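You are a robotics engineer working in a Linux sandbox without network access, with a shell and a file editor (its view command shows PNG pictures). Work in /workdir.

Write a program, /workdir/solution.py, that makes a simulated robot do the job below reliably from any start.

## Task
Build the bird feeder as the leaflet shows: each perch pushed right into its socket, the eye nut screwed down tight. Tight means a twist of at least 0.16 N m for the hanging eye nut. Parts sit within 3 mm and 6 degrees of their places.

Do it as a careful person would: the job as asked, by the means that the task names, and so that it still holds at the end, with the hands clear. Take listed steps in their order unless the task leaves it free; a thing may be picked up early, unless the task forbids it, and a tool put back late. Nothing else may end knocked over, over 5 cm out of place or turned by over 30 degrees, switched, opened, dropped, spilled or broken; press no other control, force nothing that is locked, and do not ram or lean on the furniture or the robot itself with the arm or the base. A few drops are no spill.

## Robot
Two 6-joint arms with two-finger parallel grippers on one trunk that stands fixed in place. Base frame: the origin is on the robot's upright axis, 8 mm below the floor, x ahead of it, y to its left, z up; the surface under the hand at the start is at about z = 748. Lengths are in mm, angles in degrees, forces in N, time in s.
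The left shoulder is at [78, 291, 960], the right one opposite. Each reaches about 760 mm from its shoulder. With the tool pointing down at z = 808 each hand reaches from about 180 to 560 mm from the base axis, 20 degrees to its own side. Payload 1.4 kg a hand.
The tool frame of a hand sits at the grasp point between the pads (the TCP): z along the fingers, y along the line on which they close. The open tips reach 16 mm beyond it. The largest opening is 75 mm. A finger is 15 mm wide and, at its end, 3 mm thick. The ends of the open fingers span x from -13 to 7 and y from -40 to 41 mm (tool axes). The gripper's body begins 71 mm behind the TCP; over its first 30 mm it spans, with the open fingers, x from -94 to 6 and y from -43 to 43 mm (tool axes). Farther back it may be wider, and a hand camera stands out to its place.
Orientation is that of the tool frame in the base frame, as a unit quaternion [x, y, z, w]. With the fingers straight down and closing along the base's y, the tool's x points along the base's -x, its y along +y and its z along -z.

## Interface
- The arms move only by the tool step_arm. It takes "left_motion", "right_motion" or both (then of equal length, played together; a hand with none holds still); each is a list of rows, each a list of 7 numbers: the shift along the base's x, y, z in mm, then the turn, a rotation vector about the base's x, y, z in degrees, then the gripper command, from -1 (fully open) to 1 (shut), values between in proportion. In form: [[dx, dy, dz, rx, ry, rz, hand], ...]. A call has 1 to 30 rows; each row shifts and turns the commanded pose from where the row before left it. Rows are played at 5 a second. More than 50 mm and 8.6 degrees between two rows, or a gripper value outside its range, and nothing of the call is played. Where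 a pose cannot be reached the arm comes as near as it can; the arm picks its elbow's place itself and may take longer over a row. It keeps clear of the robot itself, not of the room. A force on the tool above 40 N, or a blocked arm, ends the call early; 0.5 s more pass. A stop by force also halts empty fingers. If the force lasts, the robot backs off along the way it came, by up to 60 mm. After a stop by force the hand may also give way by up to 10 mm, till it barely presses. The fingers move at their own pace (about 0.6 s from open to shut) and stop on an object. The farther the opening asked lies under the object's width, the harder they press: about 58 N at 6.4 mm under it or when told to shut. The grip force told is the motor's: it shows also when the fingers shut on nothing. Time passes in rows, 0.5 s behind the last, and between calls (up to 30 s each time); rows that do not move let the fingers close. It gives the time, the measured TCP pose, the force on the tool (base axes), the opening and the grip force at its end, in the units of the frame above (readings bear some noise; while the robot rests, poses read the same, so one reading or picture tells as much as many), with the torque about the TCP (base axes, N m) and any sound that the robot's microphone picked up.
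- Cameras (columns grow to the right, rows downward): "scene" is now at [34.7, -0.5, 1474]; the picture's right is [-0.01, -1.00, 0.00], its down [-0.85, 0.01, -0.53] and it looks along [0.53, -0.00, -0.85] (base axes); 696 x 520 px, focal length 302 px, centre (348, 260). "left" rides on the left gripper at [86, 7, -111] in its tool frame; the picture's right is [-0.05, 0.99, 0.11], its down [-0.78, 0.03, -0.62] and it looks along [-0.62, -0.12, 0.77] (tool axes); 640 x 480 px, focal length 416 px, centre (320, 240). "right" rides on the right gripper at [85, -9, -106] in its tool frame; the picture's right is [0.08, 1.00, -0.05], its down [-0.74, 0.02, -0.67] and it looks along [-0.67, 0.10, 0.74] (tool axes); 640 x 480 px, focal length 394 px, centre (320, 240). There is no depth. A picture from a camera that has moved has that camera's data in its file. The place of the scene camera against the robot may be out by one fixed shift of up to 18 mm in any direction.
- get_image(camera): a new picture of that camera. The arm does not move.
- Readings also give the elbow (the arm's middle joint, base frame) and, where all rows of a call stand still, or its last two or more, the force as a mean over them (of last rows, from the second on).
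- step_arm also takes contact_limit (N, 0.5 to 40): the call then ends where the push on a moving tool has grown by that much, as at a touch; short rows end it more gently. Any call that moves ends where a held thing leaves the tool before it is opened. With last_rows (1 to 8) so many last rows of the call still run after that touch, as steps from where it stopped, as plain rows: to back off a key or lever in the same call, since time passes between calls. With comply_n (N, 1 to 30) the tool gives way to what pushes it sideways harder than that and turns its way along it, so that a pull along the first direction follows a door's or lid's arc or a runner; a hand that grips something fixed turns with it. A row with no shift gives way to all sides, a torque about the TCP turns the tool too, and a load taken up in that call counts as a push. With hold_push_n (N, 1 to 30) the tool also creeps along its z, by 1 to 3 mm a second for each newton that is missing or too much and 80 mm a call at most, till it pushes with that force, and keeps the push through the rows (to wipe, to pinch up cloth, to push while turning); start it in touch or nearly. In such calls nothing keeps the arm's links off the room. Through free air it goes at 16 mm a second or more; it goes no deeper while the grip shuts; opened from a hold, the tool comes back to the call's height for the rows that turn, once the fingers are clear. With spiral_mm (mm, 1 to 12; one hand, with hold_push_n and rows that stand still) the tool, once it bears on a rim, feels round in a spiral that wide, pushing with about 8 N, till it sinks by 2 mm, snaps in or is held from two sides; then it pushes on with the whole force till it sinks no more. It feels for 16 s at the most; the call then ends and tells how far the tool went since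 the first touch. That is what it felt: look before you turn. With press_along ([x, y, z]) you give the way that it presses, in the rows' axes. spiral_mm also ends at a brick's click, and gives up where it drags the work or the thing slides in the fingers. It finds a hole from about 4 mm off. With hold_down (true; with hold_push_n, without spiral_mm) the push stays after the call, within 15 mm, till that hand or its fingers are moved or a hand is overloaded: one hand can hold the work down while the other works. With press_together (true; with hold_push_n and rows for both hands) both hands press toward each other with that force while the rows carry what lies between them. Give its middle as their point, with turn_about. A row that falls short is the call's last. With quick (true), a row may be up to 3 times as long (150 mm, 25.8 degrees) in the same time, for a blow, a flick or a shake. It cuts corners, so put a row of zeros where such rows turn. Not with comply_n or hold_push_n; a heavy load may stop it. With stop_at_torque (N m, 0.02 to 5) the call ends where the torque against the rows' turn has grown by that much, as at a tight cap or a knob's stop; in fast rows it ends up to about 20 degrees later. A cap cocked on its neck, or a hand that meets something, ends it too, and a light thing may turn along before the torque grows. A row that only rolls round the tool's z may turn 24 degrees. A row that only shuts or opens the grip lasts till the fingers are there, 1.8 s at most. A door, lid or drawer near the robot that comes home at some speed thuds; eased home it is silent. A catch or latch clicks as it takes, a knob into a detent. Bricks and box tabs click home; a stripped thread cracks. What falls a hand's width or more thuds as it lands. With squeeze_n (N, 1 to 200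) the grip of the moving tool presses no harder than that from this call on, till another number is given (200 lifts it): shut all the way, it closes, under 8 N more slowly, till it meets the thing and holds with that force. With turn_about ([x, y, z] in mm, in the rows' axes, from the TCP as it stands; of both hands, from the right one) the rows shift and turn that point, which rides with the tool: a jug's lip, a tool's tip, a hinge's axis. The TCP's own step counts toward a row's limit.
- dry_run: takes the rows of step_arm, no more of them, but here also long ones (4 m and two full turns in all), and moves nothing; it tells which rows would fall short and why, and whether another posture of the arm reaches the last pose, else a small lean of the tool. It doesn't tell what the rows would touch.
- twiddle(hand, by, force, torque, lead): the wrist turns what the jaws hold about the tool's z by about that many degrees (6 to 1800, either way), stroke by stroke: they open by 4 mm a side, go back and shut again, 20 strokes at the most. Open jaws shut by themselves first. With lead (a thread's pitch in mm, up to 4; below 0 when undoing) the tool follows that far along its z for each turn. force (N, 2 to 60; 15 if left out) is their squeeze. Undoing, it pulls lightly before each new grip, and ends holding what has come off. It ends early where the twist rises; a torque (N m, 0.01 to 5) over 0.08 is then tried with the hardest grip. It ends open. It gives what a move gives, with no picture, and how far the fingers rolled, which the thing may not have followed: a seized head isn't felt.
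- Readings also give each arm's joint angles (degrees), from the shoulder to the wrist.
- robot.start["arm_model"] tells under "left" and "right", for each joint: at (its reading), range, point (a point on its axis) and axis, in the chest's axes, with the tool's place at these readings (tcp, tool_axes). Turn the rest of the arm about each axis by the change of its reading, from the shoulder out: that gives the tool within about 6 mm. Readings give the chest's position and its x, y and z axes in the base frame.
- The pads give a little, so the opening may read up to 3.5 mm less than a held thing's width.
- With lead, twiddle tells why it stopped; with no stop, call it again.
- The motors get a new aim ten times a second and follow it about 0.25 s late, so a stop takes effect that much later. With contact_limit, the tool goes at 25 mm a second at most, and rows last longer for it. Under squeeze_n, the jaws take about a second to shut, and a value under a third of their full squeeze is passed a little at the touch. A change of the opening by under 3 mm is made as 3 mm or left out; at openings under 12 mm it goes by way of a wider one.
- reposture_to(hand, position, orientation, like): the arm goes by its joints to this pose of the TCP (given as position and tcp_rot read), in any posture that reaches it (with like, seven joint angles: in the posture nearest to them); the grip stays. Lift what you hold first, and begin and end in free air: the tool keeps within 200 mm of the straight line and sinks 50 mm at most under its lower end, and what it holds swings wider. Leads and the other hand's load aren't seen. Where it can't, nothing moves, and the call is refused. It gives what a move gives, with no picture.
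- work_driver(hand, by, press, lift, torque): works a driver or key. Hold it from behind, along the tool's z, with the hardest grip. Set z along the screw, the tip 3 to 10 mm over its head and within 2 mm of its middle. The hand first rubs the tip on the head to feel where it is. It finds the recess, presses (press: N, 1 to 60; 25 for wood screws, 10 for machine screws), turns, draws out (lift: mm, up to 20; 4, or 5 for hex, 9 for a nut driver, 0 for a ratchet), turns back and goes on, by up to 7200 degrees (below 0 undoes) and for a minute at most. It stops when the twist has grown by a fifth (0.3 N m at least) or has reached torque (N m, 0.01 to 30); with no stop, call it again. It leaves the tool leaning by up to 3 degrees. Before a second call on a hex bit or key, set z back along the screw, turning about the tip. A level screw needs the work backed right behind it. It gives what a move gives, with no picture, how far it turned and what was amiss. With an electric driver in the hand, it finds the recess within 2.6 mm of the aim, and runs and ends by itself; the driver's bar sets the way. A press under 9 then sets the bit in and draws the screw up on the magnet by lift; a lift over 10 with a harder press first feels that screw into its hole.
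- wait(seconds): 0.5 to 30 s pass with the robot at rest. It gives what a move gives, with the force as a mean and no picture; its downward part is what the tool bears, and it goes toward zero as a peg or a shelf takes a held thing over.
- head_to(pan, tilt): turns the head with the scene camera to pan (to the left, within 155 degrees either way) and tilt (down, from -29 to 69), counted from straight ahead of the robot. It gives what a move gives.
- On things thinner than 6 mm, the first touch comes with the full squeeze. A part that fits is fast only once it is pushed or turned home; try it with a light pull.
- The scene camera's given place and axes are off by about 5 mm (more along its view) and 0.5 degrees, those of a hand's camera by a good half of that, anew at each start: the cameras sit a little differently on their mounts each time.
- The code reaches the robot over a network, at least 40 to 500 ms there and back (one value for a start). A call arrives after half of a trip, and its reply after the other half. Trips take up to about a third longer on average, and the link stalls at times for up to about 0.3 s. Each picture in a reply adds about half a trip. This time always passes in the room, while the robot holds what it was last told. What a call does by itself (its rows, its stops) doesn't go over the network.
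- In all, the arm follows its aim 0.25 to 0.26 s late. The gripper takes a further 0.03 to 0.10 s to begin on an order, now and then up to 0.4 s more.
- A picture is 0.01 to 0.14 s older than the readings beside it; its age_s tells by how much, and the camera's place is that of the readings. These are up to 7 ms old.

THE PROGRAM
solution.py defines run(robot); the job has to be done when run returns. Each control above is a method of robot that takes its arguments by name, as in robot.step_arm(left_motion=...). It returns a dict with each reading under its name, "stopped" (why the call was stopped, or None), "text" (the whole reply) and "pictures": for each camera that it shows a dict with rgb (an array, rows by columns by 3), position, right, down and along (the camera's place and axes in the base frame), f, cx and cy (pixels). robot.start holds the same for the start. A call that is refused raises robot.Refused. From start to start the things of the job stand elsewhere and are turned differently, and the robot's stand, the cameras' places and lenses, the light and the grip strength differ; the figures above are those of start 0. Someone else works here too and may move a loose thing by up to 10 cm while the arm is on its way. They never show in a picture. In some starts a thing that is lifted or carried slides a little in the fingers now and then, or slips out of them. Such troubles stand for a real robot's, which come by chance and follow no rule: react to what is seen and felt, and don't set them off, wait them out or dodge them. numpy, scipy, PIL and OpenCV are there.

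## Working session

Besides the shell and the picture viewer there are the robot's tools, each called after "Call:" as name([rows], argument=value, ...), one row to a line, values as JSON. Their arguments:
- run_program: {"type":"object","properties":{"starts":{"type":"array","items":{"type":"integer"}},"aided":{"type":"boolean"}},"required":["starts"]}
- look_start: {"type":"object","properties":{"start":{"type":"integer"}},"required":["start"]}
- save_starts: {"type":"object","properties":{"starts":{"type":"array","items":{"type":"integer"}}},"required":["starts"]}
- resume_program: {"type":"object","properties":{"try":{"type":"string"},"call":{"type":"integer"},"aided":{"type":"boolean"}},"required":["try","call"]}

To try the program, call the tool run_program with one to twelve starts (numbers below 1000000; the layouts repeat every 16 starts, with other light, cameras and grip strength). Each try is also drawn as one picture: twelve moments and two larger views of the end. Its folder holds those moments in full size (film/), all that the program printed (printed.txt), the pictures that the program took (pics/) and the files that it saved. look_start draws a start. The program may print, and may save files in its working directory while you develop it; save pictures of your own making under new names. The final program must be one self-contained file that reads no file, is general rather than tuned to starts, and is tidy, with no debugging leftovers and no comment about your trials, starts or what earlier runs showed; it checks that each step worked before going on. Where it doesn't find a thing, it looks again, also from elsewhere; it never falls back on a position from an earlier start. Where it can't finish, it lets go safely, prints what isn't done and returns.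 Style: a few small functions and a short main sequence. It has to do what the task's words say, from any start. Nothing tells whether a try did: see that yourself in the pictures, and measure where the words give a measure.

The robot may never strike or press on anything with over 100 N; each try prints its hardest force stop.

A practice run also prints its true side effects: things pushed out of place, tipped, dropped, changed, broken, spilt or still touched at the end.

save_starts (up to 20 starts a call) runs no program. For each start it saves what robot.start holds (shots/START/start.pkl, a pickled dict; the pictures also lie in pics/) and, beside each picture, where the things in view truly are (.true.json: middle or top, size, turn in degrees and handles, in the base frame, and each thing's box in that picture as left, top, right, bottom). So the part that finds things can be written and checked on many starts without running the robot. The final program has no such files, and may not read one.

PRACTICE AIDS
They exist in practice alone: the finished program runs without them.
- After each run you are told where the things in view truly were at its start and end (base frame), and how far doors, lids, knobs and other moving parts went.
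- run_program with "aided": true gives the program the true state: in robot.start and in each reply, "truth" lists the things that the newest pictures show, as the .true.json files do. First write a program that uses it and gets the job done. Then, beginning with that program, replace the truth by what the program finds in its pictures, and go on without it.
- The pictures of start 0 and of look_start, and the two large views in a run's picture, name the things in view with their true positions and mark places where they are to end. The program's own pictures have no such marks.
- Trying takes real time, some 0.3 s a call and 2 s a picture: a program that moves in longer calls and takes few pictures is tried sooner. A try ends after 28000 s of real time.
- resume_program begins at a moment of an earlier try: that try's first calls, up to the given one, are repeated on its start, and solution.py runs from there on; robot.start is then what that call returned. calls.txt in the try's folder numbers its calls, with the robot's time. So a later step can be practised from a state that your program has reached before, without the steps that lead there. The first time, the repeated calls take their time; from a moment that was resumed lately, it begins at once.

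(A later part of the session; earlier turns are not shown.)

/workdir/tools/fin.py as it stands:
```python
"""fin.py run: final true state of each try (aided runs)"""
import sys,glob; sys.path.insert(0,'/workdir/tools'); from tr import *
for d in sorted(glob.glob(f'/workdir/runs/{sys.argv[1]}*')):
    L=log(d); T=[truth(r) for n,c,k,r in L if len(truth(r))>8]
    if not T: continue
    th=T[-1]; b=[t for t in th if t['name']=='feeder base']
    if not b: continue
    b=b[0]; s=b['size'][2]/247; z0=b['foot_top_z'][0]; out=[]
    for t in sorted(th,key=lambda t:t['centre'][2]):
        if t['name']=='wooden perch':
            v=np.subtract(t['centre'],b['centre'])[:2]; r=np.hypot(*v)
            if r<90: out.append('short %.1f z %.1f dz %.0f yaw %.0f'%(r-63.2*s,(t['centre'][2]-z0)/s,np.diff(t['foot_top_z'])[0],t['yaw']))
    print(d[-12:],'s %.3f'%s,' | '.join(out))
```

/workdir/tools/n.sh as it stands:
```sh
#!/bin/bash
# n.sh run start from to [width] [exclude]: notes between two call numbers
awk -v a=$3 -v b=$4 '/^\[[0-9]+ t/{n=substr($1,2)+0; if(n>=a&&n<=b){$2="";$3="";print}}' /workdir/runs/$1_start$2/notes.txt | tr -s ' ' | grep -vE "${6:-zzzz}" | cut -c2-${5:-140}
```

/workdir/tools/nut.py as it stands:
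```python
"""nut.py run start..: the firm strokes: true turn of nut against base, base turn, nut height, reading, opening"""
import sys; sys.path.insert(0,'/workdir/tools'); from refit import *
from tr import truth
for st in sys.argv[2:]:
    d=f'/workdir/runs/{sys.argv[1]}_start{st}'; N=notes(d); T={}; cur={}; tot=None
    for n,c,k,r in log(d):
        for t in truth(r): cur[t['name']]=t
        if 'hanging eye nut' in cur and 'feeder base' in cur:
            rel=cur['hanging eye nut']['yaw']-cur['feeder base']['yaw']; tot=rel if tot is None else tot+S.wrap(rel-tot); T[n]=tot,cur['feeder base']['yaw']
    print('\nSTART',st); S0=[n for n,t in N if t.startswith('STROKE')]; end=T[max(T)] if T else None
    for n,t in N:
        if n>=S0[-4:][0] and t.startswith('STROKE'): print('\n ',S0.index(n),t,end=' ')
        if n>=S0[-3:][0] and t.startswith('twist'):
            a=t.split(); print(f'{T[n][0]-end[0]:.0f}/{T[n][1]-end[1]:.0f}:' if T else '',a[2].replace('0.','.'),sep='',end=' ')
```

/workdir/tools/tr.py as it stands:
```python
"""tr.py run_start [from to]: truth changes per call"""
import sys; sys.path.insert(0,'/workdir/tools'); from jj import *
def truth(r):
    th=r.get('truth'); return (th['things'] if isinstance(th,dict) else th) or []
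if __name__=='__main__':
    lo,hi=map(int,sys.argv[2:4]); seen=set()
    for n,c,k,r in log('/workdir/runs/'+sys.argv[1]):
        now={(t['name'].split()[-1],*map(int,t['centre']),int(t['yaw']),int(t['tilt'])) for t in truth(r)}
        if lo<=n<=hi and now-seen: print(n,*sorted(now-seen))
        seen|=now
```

Call:
run_program(starts=[114,121,123,125,130,136,137,139,140,132,142,143], aided=true)

```text
start 114: the program ran to its end; ended at 1713 s after 814 calls; force stops 0; side effects: none; picture: runs/045_start114/film.png
truly, at the start (base frame, mm): feeder base middle [492.0, 113.0, 861.0], turned 3.0 degrees; seed cone middle [430.0, 407.0, 757.0], turned -165.0 degrees; port ring middle [544.0, 505.0, 768.0], turned 66.0 degrees; wooden perch middle [431.0, -48.0, 755.0], turned 104.0 degrees; wooden perch middle [465.0, -30.0, 755.0], turned 99.0 degrees; seed tube middle [367.0, 202.0, 764.0], turned -98.0 degrees; port ring middle [575.0, 369.0, 768.0], turned -57.0 degrees; wooden perch middle [498.0, -12.0, 754.0], turned 88.0 degrees; wooden perch middle [537.0, -19.0, 755.0], turned 99.0 degrees; seed tube middle [563.0, -261.0, 764.0], turned -146.0 degrees; tube lid middle [471.0, 269.0, 751.0], turned 9.0 degrees; rain roof middle [638.0, -26.0, 757.0], turned -87.0 degrees; hanging eye nut middle [574.0, -158.0, 747.0], turned -18.0 degrees; perch rest middle [483.0, -28.0, 747.0], turned -81.0 degrees
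truly, at the end (base frame, mm): feeder base middle [495.0, 126.0, 861.0], turned -5.0 degrees; port ring middle [493.0, 125.0, 866.0], turned 63.0 degrees; wooden perch middle [524.0, 181.0, 759.0], turned 61.0 degrees; seed tube middle [494.0, 125.0, 819.0], turned -113.0 degrees; port ring middle [494.0, 126.0, 773.0], turned -118.0 degrees; wooden perch middle [464.0, 70.0, 759.0], turned 63.0 degrees; wooden perch middle [465.0, 68.0, 852.0], turned 64.0 degrees; rain roof middle [494.0, 126.0, 954.0], turned -80.0 degrees; hanging eye nut middle [495.0, 126.0, 993.0], turned -149.0 degrees
The feeder is built.

start 121: the program ran to its end; ended at 2084 s after 981 calls; force stops 0; side effects: none; picture: runs/045_start121/film.png
truly, at the start (base frame, mm): feeder base middle [607.0, -66.0, 869.0], turned 177.0 degrees; seed cone middle [458.0, 197.0, 764.0], turned 119.0 degrees; port ring middle [586.0, 106.0, 776.0], turned 92.0 degrees; wooden perch middle [357.0, -230.0, 762.0], turned -94.0 degrees; wooden perch middle [394.0, -232.0, 762.0], turned -94.0 degrees; seed tube middle [425.0, 69.0, 772.0], turned 18.0 degrees; port ring middle [651.0, 257.0, 776.0], turned -111.0 degrees; wooden perch middle [431.0, -235.0, 762.0], turned -91.0 degrees; wooden perch middle [469.0, -237.0, 762.0], turned -94.0 degrees; seed tube middle [493.0, 344.0, 772.0], turned 63.0 degrees; tube lid middle [439.0, -128.0, 759.0], turned 166.0 degrees; rain roof middle [583.0, -257.0, 765.0], turned -98.0 degrees; hanging eye nut middle [461.0, -368.0, 755.0], turned -15.0 degrees; perch rest middle [413.0, -233.0, 754.0], turned -94.0 degrees
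truly, at the end (base frame, mm): feeder base middle [611.0, -61.0, 869.0], turned 137.0 degrees; port ring middle [610.0, -60.0, 873.0], turned 49.0 degrees; wooden perch middle [652.0, -13.0, 766.0], turned -131.0 degrees; wooden perch middle [569.0, -107.0, 859.0], turned -131.0 degrees; seed tube middle [610.0, -60.0, 827.0], turned -77.0 degrees; port ring middle [611.0, -60.0, 781.0], turned -132.0 degrees; wooden perch middle [651.0, -11.0, 859.0], turned -130.0 degrees; wooden perch middle [568.0, -108.0, 766.0], turned -133.0 degrees; rain roof middle [610.0, -61.0, 961.0], turned -139.0 degrees; hanging eye nut middle [611.0, -61.0, 1001.0], turned 124.0 degrees
The feeder is built.

start 123: the program ran to its end; ended at 1581 s after 767 calls; force stops 0; side effects: none; picture: runs/045_start123/film.png
truly, at the start (base frame, mm): feeder base middle [592.0, 35.0, 853.0], turned -116.0 degrees; seed cone middle [345.0, -221.0, 748.0], turned 104.0 degrees; port ring middle [468.0, 162.0, 759.0], turned -27.0 degrees; wooden perch middle [366.0, -126.0, 747.0], turned 101.0 degrees; wooden perch middle [400.0, -120.0, 747.0], turned 101.0 degrees; seed tube middle [401.0, 297.0, 755.0], turned -80.0 degrees; port ring middle [509.0, 245.0, 759.0], turned -24.0 degrees; wooden perch middle [434.0, -113.0, 747.0], turned 101.0 degrees; wooden perch middle [468.0, -106.0, 747.0], turned -79.0 degrees; seed tube middle [439.0, 425.0, 755.0], turned -137.0 degrees; tube lid middle [682.0, 179.0, 743.0], turned -58.0 degrees; rain roof middle [605.0, -208.0, 749.0], turned -137.0 degrees; hanging eye nut middle [439.0, -309.0, 739.0], turned -7.0 degrees; perch rest middle [417.0, -116.0, 739.0], turned -79.0 degrees
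truly, at the end (base frame, mm): feeder base middle [591.0, 47.0, 853.0], turned -129.0 degrees; port ring middle [591.0, 48.0, 764.0], turned -85.0 degrees; wooden perch middle [584.0, 112.0, 843.0], turned 96.0 degrees; wooden perch middle [585.0, 111.0, 750.0], turned 95.0 degrees; seed tube middle [590.0, 49.0, 811.0], turned -107.0 degrees; port ring middle [591.0, 49.0, 857.0], turned -85.0 degrees; wooden perch middle [597.0, -14.0, 843.0], turned 97.0 degrees; wooden perch middle [596.0, -15.0, 750.0], turned -84.0 degrees; seed tube middle [591.0, 48.0, 904.0], turned 113.0 degrees; rain roof middle [592.0, 47.0, 945.0], turned -121.0 degrees; hanging eye nut middle [591.0, 47.0, 985.0], turned 12.0 degrees
The feeder is built.

start 125: the program ran to its end; ended at 1700 s after 803 calls; force stops 0; side effects: none; picture: runs/045_start125/film.png
truly, at the start (base frame, mm): feeder base middle [470.0, 15.0, 878.0], turned 103.0 degrees; seed cone middle [560.0, 193.0, 768.0], turned 27.0 degrees; port ring middle [372.0, 245.0, 780.0], turned -33.0 degrees; wooden perch middle [247.0, -182.0, 765.0], turned 93.0 degrees; wooden perch middle [284.0, -180.0, 765.0], turned 93.0 degrees; seed tube middle [482.0, 410.0, 776.0], turned 68.0 degrees; port ring middle [572.0, 351.0, 780.0], turned -27.0 degrees; wooden perch middle [322.0, -178.0, 765.0], turned -87.0 degrees; wooden perch middle [359.0, -153.0, 765.0], turned 83.0 degrees; seed tube middle [317.0, 134.0, 776.0], turned 29.0 degrees; tube lid middle [308.0, -381.0, 762.0], turned -28.0 degrees; rain roof middle [492.0, -191.0, 768.0], turned 112.0 degrees; hanging eye nut middle [437.0, -359.0, 758.0], turned 177.0 degrees; perch rest middle [303.0, -179.0, 757.0], turned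 -87.0 degrees
truly, at the end (base frame, mm): feeder base middle [468.0, 16.0, 878.0], turned 98.0 degrees; port ring middle [468.0, 17.0, 785.0], turned -84.0 degrees; wooden perch middle [474.0, -48.0, 868.0], turned 95.0 degrees; wooden perch middle [461.0, 83.0, 770.0], turned 97.0 degrees; port ring middle [467.0, 18.0, 883.0], turned -84.0 degrees; wooden perch middle [461.0, 84.0, 868.0], turned -85.0 degrees; wooden perch middle [475.0, -49.0, 770.0], turned 96.0 degrees; seed tube middle [468.0, 17.0, 834.0], turned -27.0 degrees; rain roof middle [467.0, 16.0, 976.0], turned 87.0 degrees; hanging eye nut middle [468.0, 16.0, 1017.0], turned 41.0 degrees
The feeder is built.

start 130: the program ran to its end; ended at 1733 s after 763 calls; force stops 0; side effects: none; picture: runs/045_start130/film.png
truly, at the start (base frame, mm): feeder base middle [492.0, 113.0, 861.0], turned 3.0 degrees; seed cone middle [430.0, 407.0, 757.0], turned -165.0 degrees; port ring middle [544.0, 505.0, 768.0], turned 66.0 degrees; wooden perch middle [431.0, -48.0, 755.0], turned 104.0 degrees; wooden perch middle [465.0, -30.0, 755.0], turned 99.0 degrees; seed tube middle [367.0, 202.0, 764.0], turned -98.0 degrees; port ring middle [575.0, 369.0, 768.0], turned -57.0 degrees; wooden perch middle [498.0, -12.0, 754.0], turned 88.0 degrees; wooden perch middle [537.0, -19.0, 755.0], turned 99.0 degrees; seed tube middle [563.0, -261.0, 764.0], turned -146.0 degrees; tube lid middle [471.0, 269.0, 751.0], turned 9.0 degrees; rain roof middle [638.0, -26.0, 757.0], turned -87.0 degrees; hanging eye nut middle [574.0, -158.0, 747.0], turned -18.0 degrees; perch rest middle [483.0, -28.0, 747.0], turned -81.0 degrees
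truly, at the end (base frame, mm): feeder base middle [493.0, 111.0, 861.0], turned 2.0 degrees; port ring middle [492.0, 110.0, 866.0], turned 77.0 degrees; wooden perch middle [507.0, 174.0, 759.0], turned 78.0 degrees; wooden perch middle [506.0, 171.0, 851.0], turned -103.0 degrees; seed tube middle [492.0, 110.0, 819.0], turned -103.0 degrees; port ring middle [492.0, 111.0, 773.0], turned -104.0 degrees; wooden perch middle [478.0, 46.0, 851.0], turned 78.0 degrees; wooden perch middle [478.0, 50.0, 759.0], turned 77.0 degrees; rain roof middle [493.0, 110.0, 954.0], turned -82.0 degrees; hanging eye nut middle [493.0, 111.0, 993.0], turned -108.0 degrees
The feeder is built.

start 136: the program ran to its end; ended at 1618 s after 761 calls; force stops 0; side effects: none; picture: runs/045_start136/film.png
truly, at the start (base frame, mm): feeder base middle [534.0, -105.0, 878.0], turned -14.0 degrees; seed cone middle [387.0, 74.0, 767.0], turned -107.0 degrees; port ring middle [477.0, 95.0, 779.0], turned -38.0 degrees; wooden perch middle [327.0, -226.0, 765.0], turned 76.0 degrees; wooden perch middle [360.0, -235.0, 765.0], turned 76.0 degrees; seed tube middle [725.0, 28.0, 775.0], turned 140.0 degrees; port ring middle [523.0, 262.0, 779.0], turned 159.0 degrees; wooden perch middle [393.0, -243.0, 765.0], turned -107.0 degrees; wooden perch middle [426.0, -251.0, 765.0], turned 76.0 degrees; seed tube middle [477.0, 389.0, 775.0], turned -90.0 degrees; tube lid middle [321.0, -405.0, 761.0], turned -110.0 degrees; rain roof middle [562.0, -343.0, 767.0], turned -88.0 degrees; hanging eye nut middle [432.0, -337.0, 757.0], turned 95.0 degrees; perch rest middle [376.0, -239.0, 756.0], turned -104.0 degrees
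truly, at the end (base frame, mm): feeder base middle [529.0, -107.0, 878.0], turned -23.0 degrees; port ring middle [529.0, -107.0, 784.0], turned -108.0 degrees; wooden perch middle [550.0, -43.0, 769.0], turned 71.0 degrees; wooden perch middle [549.0, -43.0, 868.0], turned 72.0 degrees; seed tube middle [528.0, -107.0, 833.0], turned 173.0 degrees; port ring middle [528.0, -106.0, 883.0], turned 72.0 degrees; wooden perch middle [507.0, -170.0, 867.0], turned -108.0 degrees; wooden perch middle [508.0, -171.0, 769.0], turned 73.0 degrees; rain roof middle [529.0, -108.0, 976.0], turned -91.0 degrees; hanging eye nut middle [529.0, -107.0, 1018.0], turned -147.0 degrees
The feeder is built.

start 137: the program ran to its end; ended at 2248 s after 937 calls; force stops 0; side effects: none; picture: runs/045_start137/film.png
truly, at the start (base frame, mm): feeder base middle [607.0, -66.0, 869.0], turned 177.0 degrees; seed cone middle [458.0, 197.0, 764.0], turned 119.0 degrees; port ring middle [586.0, 106.0, 776.0], turned 92.0 degrees; wooden perch middle [357.0, -230.0, 762.0], turned -94.0 degrees; wooden perch middle [394.0, -232.0, 762.0], turned -94.0 degrees; seed tube middle [425.0, 69.0, 772.0], turned 18.0 degrees; port ring middle [651.0, 257.0, 776.0], turned -111.0 degrees; wooden perch middle [431.0, -235.0, 762.0], turned -91.0 degrees; wooden perch middle [469.0, -237.0, 762.0], turned -94.0 degrees; seed tube middle [493.0, 344.0, 772.0], turned 63.0 degrees; tube lid middle [439.0, -128.0, 759.0], turned 166.0 degrees; rain roof middle [583.0, -257.0, 765.0], turned -98.0 degrees; hanging eye nut middle [461.0, -368.0, 755.0], turned -15.0 degrees; perch rest middle [413.0, -233.0, 754.0], turned -94.0 degrees
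truly, at the end (base frame, mm): feeder base middle [621.0, -58.0, 869.0], turned -154.0 degrees; port ring middle [620.0, -59.0, 873.0], turned 117.0 degrees; wooden perch middle [693.0, -157.0, 751.0], turned 73.0 degrees; wooden perch middle [591.0, -3.0, 859.0], turned -62.0 degrees; seed tube middle [621.0, -59.0, 827.0], turned -3.0 degrees; port ring middle [621.0, -59.0, 781.0], turned 116.0 degrees; wooden perch middle [592.0, -2.0, 766.0], turned -62.0 degrees; wooden perch middle [628.0, -163.0, 751.0], turned -39.0 degrees; rain roof middle [620.0, -58.0, 961.0], turned -69.0 degrees; hanging eye nut middle [621.0, -58.0, 1001.0], turned -148.0 degrees
Gave up at checking perch 2: the perch cannot be made out. Not done: checking perch 2, checking perch 3, checking perch 4

start 139: the program ran to its end; ended at 1812 s after 880 calls; force stops 0; side effects: none; picture: runs/045_start139/film.png
truly, at the start (base frame, mm): feeder base middle [592.0, 35.0, 853.0], turned -116.0 degrees; seed cone middle [345.0, -221.0, 748.0], turned 104.0 degrees; port ring middle [468.0, 162.0, 759.0], turned -27.0 degrees; wooden perch middle [366.0, -126.0, 747.0], turned 101.0 degrees; wooden perch middle [400.0, -120.0, 747.0], turned 101.0 degrees; seed tube middle [401.0, 297.0, 755.0], turned -80.0 degrees; port ring middle [509.0, 245.0, 759.0], turned -24.0 degrees; wooden perch middle [434.0, -113.0, 747.0], turned 101.0 degrees; wooden perch middle [468.0, -106.0, 747.0], turned -79.0 degrees; seed tube middle [439.0, 425.0, 755.0], turned -137.0 degrees; tube lid middle [682.0, 179.0, 743.0], turned -58.0 degrees; rain roof middle [605.0, -208.0, 749.0], turned -137.0 degrees; hanging eye nut middle [439.0, -309.0, 739.0], turned -7.0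 degrees; perch rest middle [417.0, -116.0, 739.0], turned -79.0 degrees
truly, at the end (base frame, mm): feeder base middle [599.0, 39.0, 853.0], turned -123.0 degrees; port ring middle [598.0, 39.0, 764.0], turned -76.0 degrees; wooden perch middle [611.0, -22.0, 843.0], turned 103.0 degrees; wooden perch middle [584.0, 101.0, 750.0], turned 103.0 degrees; seed tube middle [598.0, 40.0, 811.0], turned -143.0 degrees; port ring middle [597.0, 40.0, 857.0], turned -78.0 degrees; wooden perch middle [583.0, 102.0, 843.0], turned 103.0 degrees; wooden perch middle [614.0, -24.0, 750.0], turned -75.0 degrees; seed tube middle [598.0, 39.0, 904.0], turned -145.0 degrees; rain roof middle [598.0, 38.0, 945.0], turned -159.0 degrees; hanging eye nut middle [599.0, 39.0, 985.0], turned 18.0 degrees
The feeder is built.

start 140: the program ran to its end; ended at 1863 s after 803 calls; force stops 0; side effects: none; picture: runs/045_start140/film.png
truly, at the start (base frame, mm): feeder base middle [472.0, -67.0, 874.0], turned -117.0 degrees; seed cone middle [639.0, 38.0, 764.0], turned -149.0 degrees; port ring middle [626.0, 244.0, 776.0], turned -101.0 degrees; wooden perch middle [432.0, -201.0, 761.0], turned -86.0 degrees; wooden perch middle [466.0, -199.0, 761.0], turned 94.0 degrees; seed tube middle [637.0, 409.0, 771.0], turned 160.0 degrees; port ring middle [467.0, 163.0, 776.0], turned 177.0 degrees; wooden perch middle [499.0, -196.0, 761.0], turned 94.0 degrees; wooden perch middle [533.0, -194.0, 761.0], turned -86.0 degrees; seed tube middle [512.0, 351.0, 771.0], turned -175.0 degrees; tube lid middle [653.0, -122.0, 758.0], turned -39.0 degrees; rain roof middle [757.0, -324.0, 764.0], turned -11.0 degrees; hanging eye nut middle [546.0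, -346.0, 754.0], turned -6.0 degrees; perch rest middle [483.0, -198.0, 752.0], turned -86.0 degrees
truly, at the end (base frame, mm): feeder base middle [474.0, -67.0, 874.0], turned -120.0 degrees; port ring middle [473.0, -67.0, 879.0], turned -131.0 degrees; wooden perch middle [518.0, -17.0, 766.0], turned -131.0 degrees; port ring middle [474.0, -67.0, 781.0], turned -131.0 degrees; wooden perch middle [429.0, -117.0, 864.0], turned 48.0 degrees; wooden perch middle [430.0, -118.0, 766.0], turned -130.0 degrees; seed tube middle [473.0, -67.0, 830.0], turned 162.0 degrees; rain roof middle [475.0, -67.0, 971.0], turned 34.0 degrees; hanging eye nut middle [474.0, -67.0, 1013.0], turned 7.0 degrees
The feeder is built.

start 132: the program ran to its end; ended at 1731 s after 753 calls; force stops 0; side effects: none; picture: runs/045_start132/film.png
truly, at the start (base frame, mm): feeder base middle [366.0, 108.0, 860.0], turned 155.0 degrees; seed cone middle [289.0, 362.0, 759.0], turned -154.0 degrees; port ring middle [401.0, 233.0, 770.0], turned 10.0 degrees; wooden perch middle [289.0, -93.0, 758.0], turned -91.0 degrees; wooden perch middle [327.0, -93.0, 758.0], turned 90.0 degrees; seed tube middle [410.0, 338.0, 766.0], turned -41.0 degrees; port ring middle [543.0, 164.0, 770.0], turned -8.0 degrees; wooden perch middle [366.0, -93.0, 758.0], turned 90.0 degrees; wooden perch middle [405.0, -93.0, 758.0], turned -90.0 degrees; seed tube middle [378.0, 466.0, 766.0], turned -98.0 degrees; tube lid middle [334.0, -221.0, 753.0], turned -171.0 degrees; rain roof middle [551.0, -13.0, 759.0], turned 153.0 degrees; hanging eye nut middle [498.0, -200.0, 749.0], turned 50.0 degrees; perch rest middle [347.0, -93.0, 750.0], turned -90.0 degrees
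truly, at the end (base frame, mm): feeder base middle [366.0, 106.0, 860.0], turned 151.0 degrees; port ring middle [366.0, 106.0, 774.0], turned -42.0 degrees; wooden perch middle [320.0, 146.0, 851.0], turned -42.0 degrees; wooden perch middle [320.0, 147.0, 760.0], turned 137.0 degrees; seed tube middle [366.0, 106.0, 819.0], turned -75.0 degrees; port ring middle [365.0, 106.0, 865.0], turned -42.0 degrees; wooden perch middle [411.0, 64.0, 851.0], turned 138.0 degrees; wooden perch middle [411.0, 64.0, 760.0], turned -43.0 degrees; rain roof middle [367.0, 105.0, 950.0], turned 170.0 degrees; hanging eye nut middle [366.0, 106.0, 988.0], turned 49.0 degrees
The feeder is built.

start 142: the program ran to its end; ended at 1361 s after 669 calls; force stops 0; side effects: none; picture: runs/045_start142/film.png
truly, at the start (base frame, mm): feeder base middle [490.0, 262.0, 867.0], turned -67.0 degrees; seed cone middle [475.0, -114.0, 762.0], turned 105.0 degrees; port ring middle [292.0, 247.0, 773.0], turned -77.0 degrees; wooden perch middle [314.0, -20.0, 761.0], turned -71.0 degrees; wooden perch middle [348.0, -8.0, 761.0], turned -71.0 degrees; seed tube middle [370.0, 437.0, 769.0], turned 140.0 degrees; port ring middle [462.0, 500.0, 773.0], turned -22.0 degrees; wooden perch middle [382.0, 3.0, 761.0], turned -71.0 degrees; wooden perch middle [415.0, 15.0, 761.0], turned -70.0 degrees; seed tube middle [297.0, 604.0, 769.0], turned -28.0 degrees; tube lid middle [262.0, 469.0, 756.0], turned 97.0 degrees; rain roof middle [556.0, 93.0, 762.0], turned 3.0 degrees; hanging eye nut middle [583.0, -87.0, 752.0], turned 167.0 degrees; perch rest middle [365.0, -3.0, 752.0], turned -71.0 degrees
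truly, at the end (base frame, mm): feeder base middle [488.0, 262.0, 867.0], turned -69.0 degrees; port ring middle [487.0, 262.0, 778.0], turned -91.0 degrees; wooden perch middle [486.0, 200.0, 857.0], turned -91.0 degrees; wooden perch middle [486.0, 198.0, 764.0], turned -91.0 degrees; seed tube middle [487.0, 262.0, 825.0], turned 101.0 degrees; port ring middle [487.0, 263.0, 872.0], turned -91.0 degrees; wooden perch middle [488.0, 327.0, 857.0], turned -92.0 degrees; wooden perch middle [489.0, 326.0, 764.0], turned -92.0 degrees; seed tube middle [488.0, 263.0, 918.0], turned -60.0 degrees; rain roof middle [488.0, 262.0, 960.0], turned -5.0 degrees; hanging eye nut middle [488.0, 262.0, 1000.0], turned -108.0 degrees
The feeder is built.

start 143: the program ran to its end; ended at 1607 s after 745 calls; force stops 0; side effects: none; picture: runs/045_start143/film.png
truly, at the start (base frame, mm): feeder base middle [578.0, 270.0, 875.0], turned 103.0 degrees; seed cone middle [288.0, 269.0, 763.0], turned -51.0 degrees; port ring middle [420.0, 440.0, 775.0], turned 159.0 degrees; wooden perch middle [387.0, 16.0, 762.0], turned 130.0 degrees; wooden perch middle [415.0, 39.0, 762.0], turned 132.0 degrees; seed tube middle [265.0, 435.0, 771.0], turned 163.0 degrees; port ring middle [459.0, 575.0, 775.0], turned 44.0 degrees; wooden perch middle [442.0, 62.0, 762.0], turned 130.0 degrees; wooden perch middle [469.0, 85.0, 762.0], turned 134.0 degrees; seed tube middle [417.0, 234.0, 771.0], turned -5.0 degrees; tube lid middle [271.0, 569.0, 758.0], turned 4.0 degrees; rain roof middle [471.0, -133.0, 764.0], turned 51.0 degrees; hanging eye nut middle [578.0, 49.0, 753.0], turned 168.0 degrees; perch rest middle [428.0, 51.0, 753.0], turned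 -50.0 degrees
truly, at the end (base frame, mm): feeder base middle [541.0, 194.0, 875.0], turned 88.0 degrees; port ring middle [541.0, 194.0, 781.0], turned 82.0 degrees; wooden perch middle [532.0, 127.0, 765.0], turned 81.0 degrees; wooden perch middle [550.0, 260.0, 765.0], turned 82.0 degrees; seed tube middle [541.0, 194.0, 929.0], turned 43.0 degrees; port ring middle [541.0, 194.0, 879.0], turned -94.0 degrees; wooden perch middle [535.0, 128.0, 864.0], turned 84.0 degrees; wooden perch middle [545.0, 261.0, 864.0], turned 87.0 degrees; seed tube middle [541.0, 194.0, 830.0], turned 94.0 degrees; rain roof middle [542.0, 194.0, 973.0], turned -7.0 degrees; hanging eye nut middle [541.0, 194.0, 1015.0], turned -144.0 degrees
The feeder is built.
```

```bash
cd /workdir && export OMP_NUM_THREADS=1 PYTHONPATH=$PYTHONPATH:/workdir && grep -E "TROUBLE|DRAG|LOST|REFUSED|STOPPED|LAG|ASIDE" runs/045*/notes.txt | sed 's/runs.045_start//; s/.notes.txt//' | cut -c1-150; python tools/fin.py 045
```

```text
114:[186 t383 w709] STOPPED None ['left hand out of reach, approached as far as the arm can: row 5 (row 5: the arm would meet the other arm; short by 
114:[187 t384 w710] REFUSED
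114:[187 t384 w710] TROUBLE a move ended early (out of reach)
114:[685 t1476 w2987] STOPPED stopped in row 18 (right hand): the held thing left the tool; the commanded pose is now the measured one []
114:[731 t1577 w3253] STOPPED stopped in row 19 (right hand): the held thing left the tool; the commanded pose is now the measured one []
114:[741 t1596 w3305] STOPPED stopped in row 11 (right hand): the held thing left the tool; the commanded pose is now the measured one []
114:[766 t1631 w3419] STOPPED stopped in row 5 (right hand): the held thing left the tool; the commanded pose is now the measured one []
121:[195 t400 w699] STOPPED stopped in row 18 (left hand): the arm was blocked (arm near the other arm); the commanded pose is now the measured one []
121:[263 t540 w1001] STOPPED stopped in row 16 (left hand): the arm was blocked (arm near the other arm); the commanded pose is now the measured one [
121:[263 t540 w1001] REFUSED
121:[263 t540 w1001] REFUSED
121:[283 t585 w1065] TROUBLE the tube is not where it was
121:[680 t1412 w2737] TROUBLE the jaws missed the nut
125:[176 t365 w653] TROUBLE a perch is not home
130:[10 t39 w102] LOST nut 0.71 0 [ 592.79 -142.26  747.46]
130:[14 t50 w125] LOST ring 0.76 0 [539.61 514.01 740.9 ]
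130:[71 t176 w310] STOPPED stopped in row 5 (left hand): the held thing left the tool; the commanded pose is now the measured one []
130:[73 t178 w313] TROUBLE a move ended early (stopped in row 5 (left hand): the held thing left the tool; the commanded pose is now the measured one)
130:[562 t1303 w2605] TROUBLE the nut is not where it was
130:[652 t1525 w3112] STOPPED stopped in row 19 (right hand): the held thing left the tool; the commanded pose is now the measured one []
130:[662 t1546 w3167] STOPPED stopped in row 16 (right hand): the held thing left the tool; the commanded pose is now the measured one []
132:[596 t1381 w2709] STOPPED stopped in row 19 (right hand): the held thing left the tool; the commanded pose is now the measured one []
132:[659 t1539 w3110] STOPPED stopped in row 16 (right hand): the held thing left the tool; the commanded pose is now the measured one []
136:[72 t158 w263] TROUBLE the ring is not where it was
136:[613 t1332 w2613] STOPPED stopped in row 6 (right hand): the held thing left the tool; the commanded pose is now the measured one []
136:[632 t1373 w2745] STOPPED stopped in row 12 (right hand): the held thing left the tool; the commanded pose is now the measured one []
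136:[651 t1412 w2863] STOPPED stopped in row 18 (right hand): the held thing left the tool; the commanded pose is now the measured one []
136:[678 t1468 w3020] STOPPED stopped in row 17 (right hand): the held thing left the tool; the commanded pose is now the measured one []
136:[696 t1501 w3105] STOPPED stopped in row 19 (right hand): the held thing left the tool; the commanded pose is now the measured one []
136:[725 t1559 w3266] STOPPED stopped in row 3 (right hand): the held thing left the tool; the commanded pose is now the measured one []
137:[264 t635 w1051] STOPPED stopped in row 19 (left hand): the arm was blocked (arm near the other arm); the commanded pose is now the measured one [
137:[408 t958 w1716] STOPPED stopped in row 16 (left hand): the arm was blocked (arm near the other arm); the commanded pose is now the measured one [
137:[699 t1648 w3271] STOPPED stopped in row 13 (right hand): the held thing left the tool; the commanded pose is now the measured one []
137:[744 t1751 w3548] STOPPED stopped in row 17 (right hand): the held thing left the tool; the commanded pose is now the measured one []
137:[762 t1786 w3636] STOPPED stopped in row 14 (right hand): the held thing left the tool; the commanded pose is now the measured one []
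137:[780 t1826 w3741] STOPPED stopped in row 19 (right hand): the held thing left the tool; the commanded pose is now the measured one []
137:[851 t1985 w4143] TROUBLE the perch cannot be made out
137:[868 t2039 w4196] TROUBLE the perch cannot be made out
137:[885 t2090 w4245] TROUBLE the perch cannot be made out
137:[900 t2138 w4290] TROUBLE the perch cannot be made out
137:[915 t2184 w4333] TROUBLE the perch cannot be made out
137:[932 t2232 w4376] TROUBLE the perch cannot be made out
139:[143 t283 w479] TROUBLE a place is out of the right arm's reach
139:[158 t321 w544] ASIDE perch 14.43 0 [450.    60.   743.36]
139:[176 t363 w600] TROUBLE the jaws missed the perch
139:[188 t394 w646] LOST nut 0.69 0 [ 456.6  -284.33  753.16]
139:[725 t1532 w3091] STOPPED stopped in row 16 (left hand): the held thing left the tool; the commanded pose is now the measured one []
139:[743 t1566 w3192] STOPPED stopped in row 16 (left hand): the held thing left the tool; the commanded pose is now the measured one []
139:[794 t1667 w3457] STOPPED stopped in row 18 (left hand): the held thing left the tool; the commanded pose is now the measured one []
140:[243 t587 w1019] TROUBLE the tube is not where it was
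140:[682 t1622 w3189] STOPPED stopped in row 19 (left hand): the held thing left the tool; the commanded pose is now the measured one []
142:[533 t1097 w2257] STOPPED stopped in row 1 (left hand): the held thing left the tool; the commanded pose is now the measured one []
142:[567 t1165 w2456] STOPPED stopped in row 17 (left hand): the held thing left the tool; the commanded pose is now the measured one []
142:[584 t1195 w2540] STOPPED stopped in row 19 (left hand): the held thing left the tool; the commanded pose is now the measured one []
142:[610 t1248 w2693] STOPPED stopped in row 18 (left hand): the held thing left the tool; the commanded pose is now the measured one []
143:[30 t77 w174] DRAG [-40. -80.   0.] 15.1 left
143:[448 t961 w2009] TROUBLE the lid is not where it was
143:[656 t1428 w2975] STOPPED stopped in row 19 (left hand): the held thing left the tool; the commanded pose is now the measured one []
143:[666 t1449 w3032] STOPPED stopped in row 19 (left hand): the held thing left the tool; the commanded pose is now the measured one []
143:[721 t1547 w3283] TROUBLE the perch cannot be made out
045_start114 s 0.988 short -0.3 z 20.2 dz 12 yaw 61 | short 1.6 z 20.2 dz 14 yaw 63 | short 2.9 z 114.4 dz 14 yaw 64
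045_start121 s 0.988 short 0.7 z 19.2 dz 14 yaw -131 | short 1.3 z 19.2 dz 14 yaw -133 | short -0.1 z 113.4 dz 14 yaw -131 | short 1.6 z 113.4 dz 16 yaw -130
045_start123 s 0.992 short 1.6 z 19.2 dz 12 yaw 95 | short -0.5 z 19.2 dz 15 yaw -84 | short 2.7 z 112.9 dz 14 yaw 96 | short -1.4 z 112.9 dz 14 yaw 97
045_start125 s 1.040 short 1.6 z 19.2 dz 12 yaw 97 | short -0.4 z 19.2 dz 16 yaw 96 | short -1.5 z 113.4 dz 14 yaw 95 | short 2.6 z 113.4 dz 14 yaw -85
045_start130 s 0.988 short 2.1 z 20.2 dz 13 yaw 78 | short 0.4 z 20.2 dz 14 yaw 77 | short -1.0 z 113.4 dz 15 yaw -103 | short 4.3 z 113.4 dz 15 yaw 78
045_start132 s 0.960 short 1.0 z 18.8 dz 13 yaw 137 | short 0.9 z 18.8 dz 13 yaw -43 | short 0.3 z 113.6 dz 15 yaw -42 | short 0.9 z 113.6 dz 15 yaw 138
045_start136 s 1.049 short 1.1 z 20.0 dz 15 yaw 71 | short 1.1 z 20.0 dz 12 yaw 73 | short 0.5 z 113.5 dz 15 yaw -108 | short 0.8 z 114.4 dz 13 yaw 72
045_start137 s 0.988 short 0.6 z 19.2 dz 14 yaw -62 | short 0.2 z 113.4 dz 15 yaw -62
045_start139 s 0.992 short 1.1 z 19.2 dz 14 yaw 103 | short 2.1 z 19.2 dz 15 yaw -75 | short -0.5 z 112.9 dz 14 yaw 103 | short 2.3 z 112.9 dz 14 yaw 103
045_start140 s 1.040 short 0.8 z 20.2 dz 15 yaw -131 | short 1.6 z 20.2 dz 13 yaw -130 | short 1.5 z 114.4 dz 15 yaw 48
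045_start142 s 0.996 short 1.1 z 20.1 dz 14 yaw -91 | short 1.1 z 20.1 dz 12 yaw -92 | short -0.9 z 113.5 dz 14 yaw -91 | short 2.1 z 113.5 dz 14 yaw -92
045_start143 s 1.049 short 1.3 z 19.1 dz 15 yaw 81 | short 0.3 z 19.1 dz 13 yaw 82 | short 0.0 z 113.5 dz 15 yaw 84 | short 0.8 z 113.5 dz 12 yaw 87
```

```bash
cd /workdir && export OMP_NUM_THREADS=1 PYTHONPATH=$PYTHONPATH:/workdir && grep -E "STEP" runs/045_start137/notes.txt | tail -8; python tools/nut.py 045 137 121
```

```text
[478 t1123 w2198] STEP upper tube
[531 t1255 w2418] STEP lid
[575 t1358 w2572] STEP roof
[606 t1431 w2687] STEP eye nut
[640 t1512 w2876] STEP tightening the nut
[841 t1933 w4055] STEP finding the perches again
[845 t1946 w4113] STEP checking perch 1
[847 t1978 w4135] STEP checking perch 2

START 137

  18 STROKE 100.83 29.2 
  19 STROKE 34.93 5.5 30/330:.24 23/330:.18 20/327:.2 16/325:.16 11/324:.16 7/321:.17 3/319:.23 -1/317:.24 -5/315:.19 -9/313:.32 
  20 STROKE 97.65 29.6 -9/313:.35 -10/313:.43 -10/313:.04 -10/313:-.02 
  21 STROKE 115.65 5.5 19/1:.24 13/1:.34 6/1:.43 1/0:.35 
START 121

  19 STROKE 25.69 5.9 
  20 STROKE 98.82 29.6 
  21 STROKE 25.1 5.9 
  22 STROKE 98.6 29.3 25/0:.34 18/0:.33 12/0:.4 6/0:.53 0/0:.39 
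```

```bash
cd /workdir && export OMP_NUM_THREADS=1 PYTHONPATH=$PYTHONPATH:/workdir && cat tools/fin.py; for s in 114 121 123 125 130 132 136 139 140 142 143; do echo $s $(grep -E "PERCHED|STEP (checking perch 1|finding the perches)" runs/045_start$s/notes.txt | awk '{print ($4=="STEP")?"|":$5"("$7")"}'); done; tools/n.sh 045 137 770 845 120 "look|seek|settle"; python tools/tr.py 045_start137 800 842 | cut -c1-260
```

```text
"""fin.py run: final true state of each try (aided runs)"""
import sys,glob; sys.path.insert(0,'/workdir/tools'); from tr import *
for d in sorted(glob.glob(f'/workdir/runs/{sys.argv[1]}*')):
    L=log(d); T=[truth(r) for n,c,k,r in L if len(truth(r))>8]
    if not T: continue
    th=T[-1]; b=[t for t in th if t['name']=='feeder base']
    if not b: continue
    b=b[0]; s=b['size'][2]/247; z0=b['foot_top_z'][0]; out=[]
    for t in sorted(th,key=lambda t:t['centre'][2]):
        if t['name']=='wooden perch':
            v=np.subtract(t['centre'],b['centre'])[:2]; r=np.hypot(*v)
            if r<90: out.append('short %.1f z %.1f dz %.0f yaw %.0f'%(r-63.2*s,(t['centre'][2]-z0)/s,np.diff(t['foot_top_z'])[0],t['yaw']))
    print(d[-12:],'s %.3f'%s,' | '.join(out))
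114 2.96(0.73) -0.5(0.77) 0.06(0.75) -0.11(0.82) -0.35(1.0) | | -0.31(0.78) -0.04(0.74) -0.53(0.53) 0.05(0.87)
121 -0.3(0.82) -0.44(0.76) -1.1(0.8) -0.75(0.73) | | 0.62(0.88) -0.69(0.77) -0.4(0.82) -0.03(0.98)
123 -0.26(0.53) 0.36(0.81) -0.35(0.88) -0.3(0.88) | | 0.53(0.62) 0.47(0.71) -0.65(0.94) -0.65(0.82)
125 2.21(0.45) 18.5(0.61) 0.74(0.49) 0.11(0.48) 0.51(0.79) -0.54(0.89) 0.08(0.91) | | -1.03(0.66) 0.26(0.47) 0.51(0.53) -0.59(0.93) -0.26(0.95)
130 0.13(0.55) -1.18(0.58) -0.23(0.8) 0.87(0.75) | | 0.08(0.6) 0.71(0.55) 1.48(0.83) -0.31(0.81)
132 -0.78(0.84) -0.05(0.78) -0.5(0.77) 0.04(0.72) | | -0.05(0.77) -0.72(0.66) -0.35(0.69) -0.52(0.78)
136 -0.33(0.63) 0.13(0.8) -0.32(0.78) -0.97(0.78) | | 0.59(0.71) 0.35(0.62) -0.52(0.94) -0.46(0.95)
139 1.3(0.65) 0.02(0.75) -1.02(0.66) -0.04(0.81) | | 1.85(0.65) 0.22(0.81) 0.53(0.7) -0.22(0.92) 0.59(0.86)
140 -0.62(0.71) -0.02(0.81) -0.02(0.61) -0.45(0.89) | | -0.9(0.8) 0.02(0.64) -0.51(0.53) -0.73(0.87)
142 0.36(0.8) 0.22(0.78) -0.0(0.89) -0.14(0.89) | | -0.39(0.77) 0.47(0.71) -1.04(0.92) 1.11(0.85)
143 -0.08(0.52) 0.46(0.72) -0.16(0.45) -0.09(0.62) -0.48(0.73) -0.67(0.76) | | 0.12(0.58) -0.07(0.45) 0.51(0.2) 0.18(0.54) -0.55(0.81) -0.46(0.89)
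775 gap 1.71
778 STROKE 100.88 29.2
780 STOPPED stopped in row 19 (right hand): the held thing left the tool; the commanded pose is now the measured one []
785 gap 1.31
788 STROKE 100.83 29.2
794 gap 1.28
797 STROKE 34.93 5.5
800 twist 30.36 0.24 5.5 0.19 [ 3.2 -0.5 16. ]
801 twist 23.66 0.18 5.5 0.16 [ 0.8 -0.7 14.6]
802 twist 16.95 0.2 5.5 0.2 [-2.7 -1.9 17.1]
803 twist 10.24 0.16 5.5 0.2 [-4.6 -2.8 16.1]
804 twist 3.53 0.16 5.5 0.23 [-3. -1.5 16.5]
805 twist -3.17 0.17 5.5 0.26 [-3.2 -1.4 15.2]
806 twist -9.88 0.23 5.5 0.36 [-4.5 -2.1 15.3]
807 twist -16.59 0.24 5.5 0.38 [-3.4 -2.3 15.8]
808 twist -23.29 0.19 5.5 0.35 [-1.5 -1.2 16.4]
809 twist -30.0 0.32 5.5 0.5 [-2.3 -2.2 15. ]
813 gap 1.1
816 STROKE 97.65 29.6
819 twist 65.2 0.35 29.6 0.17 [-0.9 -1.6 14.4]
820 twist 58.4 0.43 29.6 0.27 [-0.4 -0.6 14.5]
821 twist 51.6 0.04 28.9 -0.08 [ 0.8 -0.2 14.9]
822 twist 44.8 -0.02 28.1 -0.12 [-0.9 0.1 14.8]
827 gap 1.49
830 STROKE 115.65 5.5
833 twist 51.56 0.24 5.5 0.1 [ 0.1 -1. 14.5]
834 twist 44.76 0.34 5.5 0.23 [ 2.5 0.3 15.3]
835 twist 37.97 0.43 5.5 0.34 [ 4. -0.3 14.3]
836 twist 31.17 0.35 5.5 0.29 [ 0.3 -1.8 14.9]
840 gap 0.93
841 CHECKPOINT tightening_the_nut call 841
841 STEP finding the perches again
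841 stand by -10.0 240 5 0.78
842 stand by 30.0 390 5 0.37
845 TURN -61.01
845 CHECKPOINT finding_the_perches_again call 845
845 STEP checking perch 1
845 stand by 0.0 240 20 0.69
800 ('nut', 606, -66, 1001, -148, 0)
801 ('nut', 606, -66, 1001, -155, 0) ('tube', 606, -67, 827, -33, 0)
802 ('base', 606, -62, 869, 173, 0) ('cone', 606, -62, 768, 130, 0) ('lid', 606, -62, 949, -153, 0) ('nut', 606, -62, 1001, -161, 0) ('perch', 598, -126, 766, -96, 23) ('perch', 598, -126, 859, -97, 68) ('perch', 612, 0, 859, -96, 45) ('perch', 614, 0, 766, -9
803 ('base', 606, -60, 869, 171, 0) ('cone', 606, -60, 768, 129, 0) ('lid', 606, -60, 949, -154, 0) ('nut', 606, -60, 1001, -167, 0) ('perch', 596, -123, 766, -98, 23) ('perch', 596, -123, 859, -99, 68) ('perch', 614, 1, 859, -98, 45) ('perch', 616, 2, 766, -1
804 ('base', 606, -59, 869, 170, 0) ('cone', 606, -59, 768, 127, 0) ('lid', 606, -59, 949, -156, 0) ('nut', 606, -59, 1001, -173, 0) ('perch', 595, -122, 766, -99, 23) ('perch', 595, -122, 859, -100, 68) ('perch', 616, 3, 859, -99, 45) ('perch', 618, 3, 766, -
805 ('base', 607, -56, 869, 167, 0) ('cone', 607, -56, 768, 125, 0) ('lid', 606, -56, 949, -158, 0) ('nut', 607, -56, 1001, -180, 0) ('perch', 593, -119, 766, -102, 23) ('perch', 593, -118, 859, -102, 68) ('perch', 619, 5, 859, -101, 45) ('perch', 621, 5, 766,
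806 ('base', 608, -54, 869, 165, 0) ('cone', 607, -54, 768, 123, 0) ('lid', 607, -54, 949, -160, 0) ('nut', 608, -54, 1001, 174, 0) ('perch', 591, -116, 766, -104, 23) ('perch', 591, -115, 859, -104, 68) ('perch', 622, 7, 859, -104, 45) ('perch', 624, 7, 766, 
807 ('base', 608, -52, 869, 163, 0) ('cone', 608, -51, 768, 121, 0) ('lid', 608, -52, 949, -162, 0) ('nut', 608, -52, 1001, 168, 0) ('perch', 590, -113, 766, -106, 23) ('perch', 590, -113, 859, -106, 68) ('perch', 625, 9, 859, -105, 45) ('perch', 627, 9, 766, 
808 ('base', 609, -50, 869, 161, 0) ('cone', 609, -50, 768, 119, 0) ('lid', 609, -50, 949, -164, 0) ('nut', 609, -50, 1001, 162, 0) ('perch', 589, -111, 766, -108, 23) ('perch', 589, -110, 859, -108, 68) ('perch', 628, 10, 859, -107, 45) ('perch', 630, 10, 766
809 ('base', 610, -48, 869, 159, 0) ('cone', 610, -48, 768, 117, 0) ('lid', 610, -48, 949, -166, 0) ('nut', 610, -48, 1001, 156, 0) ('perch', 587, -108, 859, -110, 68) ('perch', 588, -108, 766, -110, 23) ('perch', 631, 11, 859, -109, 45) ('perch', 633, 11, 766
810 ('perch', 587, -108, 766, -110, 23)
816 ('base', 611, -48, 870, 159, 0) ('cone', 610, -48, 769, 117, 0) ('lid', 611, -48, 950, -166, 0) ('nut', 612, -48, 1001, 156, 0) ('perch', 588, -108, 767, -110, 23) ('perch', 588, -108, 860, -110, 67) ('perch', 633, 11, 767, -112, 23) ('ring', 610, -48, 874
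818 ('perch', 588, -108, 859, -110, 68) ('perch', 633, 11, 766, -111, 23)
820 ('nut', 610, -48, 1001, 155, 0)
822 ('nut', 611, -48, 1001, 155, 0)
823 ('base', 622, -54, 869, 171, 0) ('cone', 622, -54, 768, 129, 0) ('lid', 621, -54, 949, -154, 0) ('nut', 622, -54, 1001, 171, 0) ('perch', 611, -117, 859, -99, 68) ('perch', 612, -117, 766, -98, 23) ('perch', 630, 7, 859, -98, 45) ('perch', 632, 8, 766, -10
824 ('perch', 630, 8, 859, -98, 45) ('ring', 621, -55, 873, 82, 0)
830 ('base', 621, -58, 869, -153, 0) ('cone', 621, -58, 768, 165, 0) ('lid', 620, -59, 949, -119, 0) ('nut', 621, -58, 1001, -122, 0) ('perch', 591, -3, 859, -61, 45) ('perch', 592, -2, 766, -62, 23) ('perch', 643, -147, 758, -47, 33) ('perch', 690, -157, 752,
831 ('perch', 641, -149, 757, -46, 13) ('perch', 693, -157, 751, 73, 135)
832 ('perch', 641, -149, 757, -46, 14) ('tube', 621, -59, 920, 154, 0)
833 ('nut', 621, -58, 1001, -128, 0) ('perch', 641, -149, 757, -46, 15)
834 ('nut', 621, -58, 1001, -134, 0) ('perch', 640, -149, 757, -46, 19)
835 ('nut', 621, -58, 1001, -141, 0) ('perch', 628, -163, 751, -39, 140)
836 ('base', 621, -58, 869, -154, 0) ('lid', 620, -58, 949, -119, 0) ('nut', 621, -58, 1001, -147, 0) ('perch', 591, -3, 859, -62, 45) ('ring', 621, -59, 781, 116, 0) ('roof', 620, -58, 961, -69, 0)
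837 ('nut', 621, -58, 1001, -148, 0)
```

```bash
cd /workdir && export OMP_NUM_THREADS=1 PYTHONPATH=$PYTHONPATH:/workdir && tools/n.sh 045 114 170 215 110 "look|seek|settle"; echo; tools/n.sh 045 139 112 215 110 "look|seek"; python tools/tr.py 045_start139 118 200 | grep -o "^[0-9]*\|('perch[^)]*)" | tr '\n' ' ' | cut -c1-1500; echo;  tools/n.sh 045 121 660 705 110 "look|seek"
```

```text
170 DRY right hand would fall short: row 16 (row 16: the arm would m
172 pushed [0.29 3.24 3.48] 9.6
173 relaxed [-2.52 4.65 1.23]
174 DRY left hand would fall short: row 18 (row 18: the arm would me
176 pushed [4.54 5.12 4.52] 9.6
177 relaxed [2.56 5.99 2.33]
183 stand by 10.0 240 20 0.67
185 PERCHED 2.96 71.71 0.73
185 stand by -50.0 390 35 0.34
186 STOPPED None ['left hand out of reach, approached as far as the arm can: row 5 (row 5: the arm would meet
187 REFUSED
187 TROUBLE a move ended early (out of reach)
198 PERCH 0 1.78 right
206 grip perch 6.7 [ 2.34 0.03 3.07 0.61 -0.76 -0.44]
213 grip ring 56.6 [-2.65 -0.45 -1.34 -0.33 0.94 -0.28]
215 slip [-10.59 -2.14 4. ] 1.19 0.81
215 watch [-10.58 1.98 -3.23 0.02 0.28 0.63]

113 watch [ 0.23 5.23 -7.28 0.69 -0.02 0.67]
115 seat [-0.9 0.41 -0.54 -0.11 0.01 0.18]
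120 PLACED ring [ 0.59 0.11 -0.01] 0.06 0.26
120 CHECKPOINT lower_ring call 120
120 STEP first perch
120 PERCH 0 2.38 right
120 FETCH perch 0.77 right 102.16 40.0
123 settle [-0.21 1. 0.05 0.15 0.07 0.14]
125 settle [ 1.06 -0.59 -0.33 -0.08 0.09 -0.25]
126 grip perch 6.6 [ 1.64 -0.61 -0.24 -0.08 -0.12 -0.25]
128 stand by -10.0 300 5 0.58
131 slip [-1.18 0.71 0. ] 1.48 1.41
131 watch [-1.46 1.53 0.77 -0. -0.11 0.35]
134 slip [ 2.35 -0.71 0. ] 1.35 1.25
134 watch [ 1.09 1.54 0.15 0.04 -0.59 0.22]
137 settle [-0.23 -0.22 0.85 0.02 -0.17 -0.16]
139 settle [ 1.73 0.27 3.76 -0.08 -0.31 0.06]
140 settle [-0.53 -0.99 1.58 0.02 -0.13 -0.05]
141 grip ring 56.3 [ 0.1 -1.13 1.88 -0.08 -0.31 0.03]
143 slip [-2.35 0.71 0. ] 1.27 1.21
143 watch [ 0.35 1.59 0.24 0.05 -0.48 0.4 ]
143 TROUBLE a place is out of the right arm's reach
158 ASIDE perch 14.43 0 [450. 60. 743.36]
166 PERCH 0 0.96 right
166 FETCH perch 2.3 right 95.5 42.27
169 settle [-0.22 2.96 2.02 0.3 -0.26 0.2 ]
170 settle [ 0.79 0.28 0.94 0.12 -0.17 0.16]
172 settle [ 0.85 0.03 0.59 -0.12 0.01 -0.21]
173 grip perch 0.0 [ 0.36 0.22 -0.67 -0.1 0.02 -0.21]
176 TROUBLE the jaws missed the perch
188 LOST nut 0.69 0 [ 456.6 -284.33 753.16]
188 found nut 2.14 [ 456.64 -288.22 753.11]
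126 ('perch', 399, -120, 747, 101, 1) 127 ('perch', 397, -120, 792, 101, 2) 128 ('perch', 629, -65, 771, 110, 24) 132 ('perch', 626, -54, 752, 110, 25) 141 144 ('perch', 626, -53, 754, 110, 24) 145 ('perch', 625, -54, 795, 110, 24) 149 ('perch', 104, -558, 1097, -58, 21) 150 ('perch', 40, -541, 1053, -100, 22) 151 ('perch', 39, -541, 1053, -100, 22) 153 ('perch', 40, -540, 1052, -100, 22) 158 ('perch', 39, -541, 1053, -101, 22) 159 ('perch', 466, 17, 822, 103, 7) 160 ('perch', 438, 50, 783, 112, 6) 162 ('perch', 439, 55, 740, 112, 5) 164 ('perch', 434, 54, 735, 112, 67) 173 ('perch', 443, 59, 735, 113, 64) 

664 PLACED roof [-0.1 0.77 -2.43] 0.43 -89.86
664 CHECKPOINT roof call 664
664 STEP eye nut
664 FETCH nut 15.0 right 77.32 76.0
667 settle [4.08 0.82 3.51 0.22 0.77 1.06]
668 settle [ 4.24 -0.97 4.58 0.07 0.51 0.59]
669 settle [ 6.13 -1.88 5.73 -0.28 -0.21 0.48]
670 settle [ 6.43 -2.01 6.55 -0.32 -0.34 0.52]
671 settle [ 5.82 -1.69 5.25 -0.2 -0.23 0.37]
673 settle [ 4.27 0.38 2.34 -0.24 0.28 0.59]
674 settle [ 3.1 -0.86 1.99 -0.2 0.18 0.49]
675 settle [ 4.11 -1.59 2.26 -0.43 0.01 0.32]
676 settle [ 4.02 -1.74 2.08 -0.55 -0.1 0.45]
677 settle [ 4.04 -1.73 1.69 -0.58 -0.17 0.43]
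677 grip nut 62.1 [ 4.04 -1.73 1.69 -0.58 -0.17 0.43]
680 TROUBLE the jaws missed the nut
685 found nut 2.08 [ 463.87 -338.15 760.83]
691 FETCH nut 13.93 right 79.07 76.0
694 settle [ 5.37 -2.39 4.8 -0.24 0.37 0.8 ]
695 settle [ 7.4 -3.38 9.68 -0.52 -0.47 0.75]
696 settle [ 8.3 -3.58 9.01 -0.52 -0.73 0.43]
697 settle [ 7.23 -3.05 8.02 -0.34 -0.36 0.45]
698 settle [ 8.48 -3.78 9.37 -0.59 -0.81 0.5 ]
700 settle [ 6.8 2.59 1.28 -0.54 -0.36 0.85]
701 settle [ 4.36 1.67 1.55 -0.3 0.26 0.95]
702 settle [ 4.17 1.35 1.59 -0.5 -0.05 0.89]
703 settle [ 4.06 0.84 1.64 -0.38 0.25 0.65]
704 settle [ 3.64 -0.01 1.86 -0.81 0.31 0.8 ]
```

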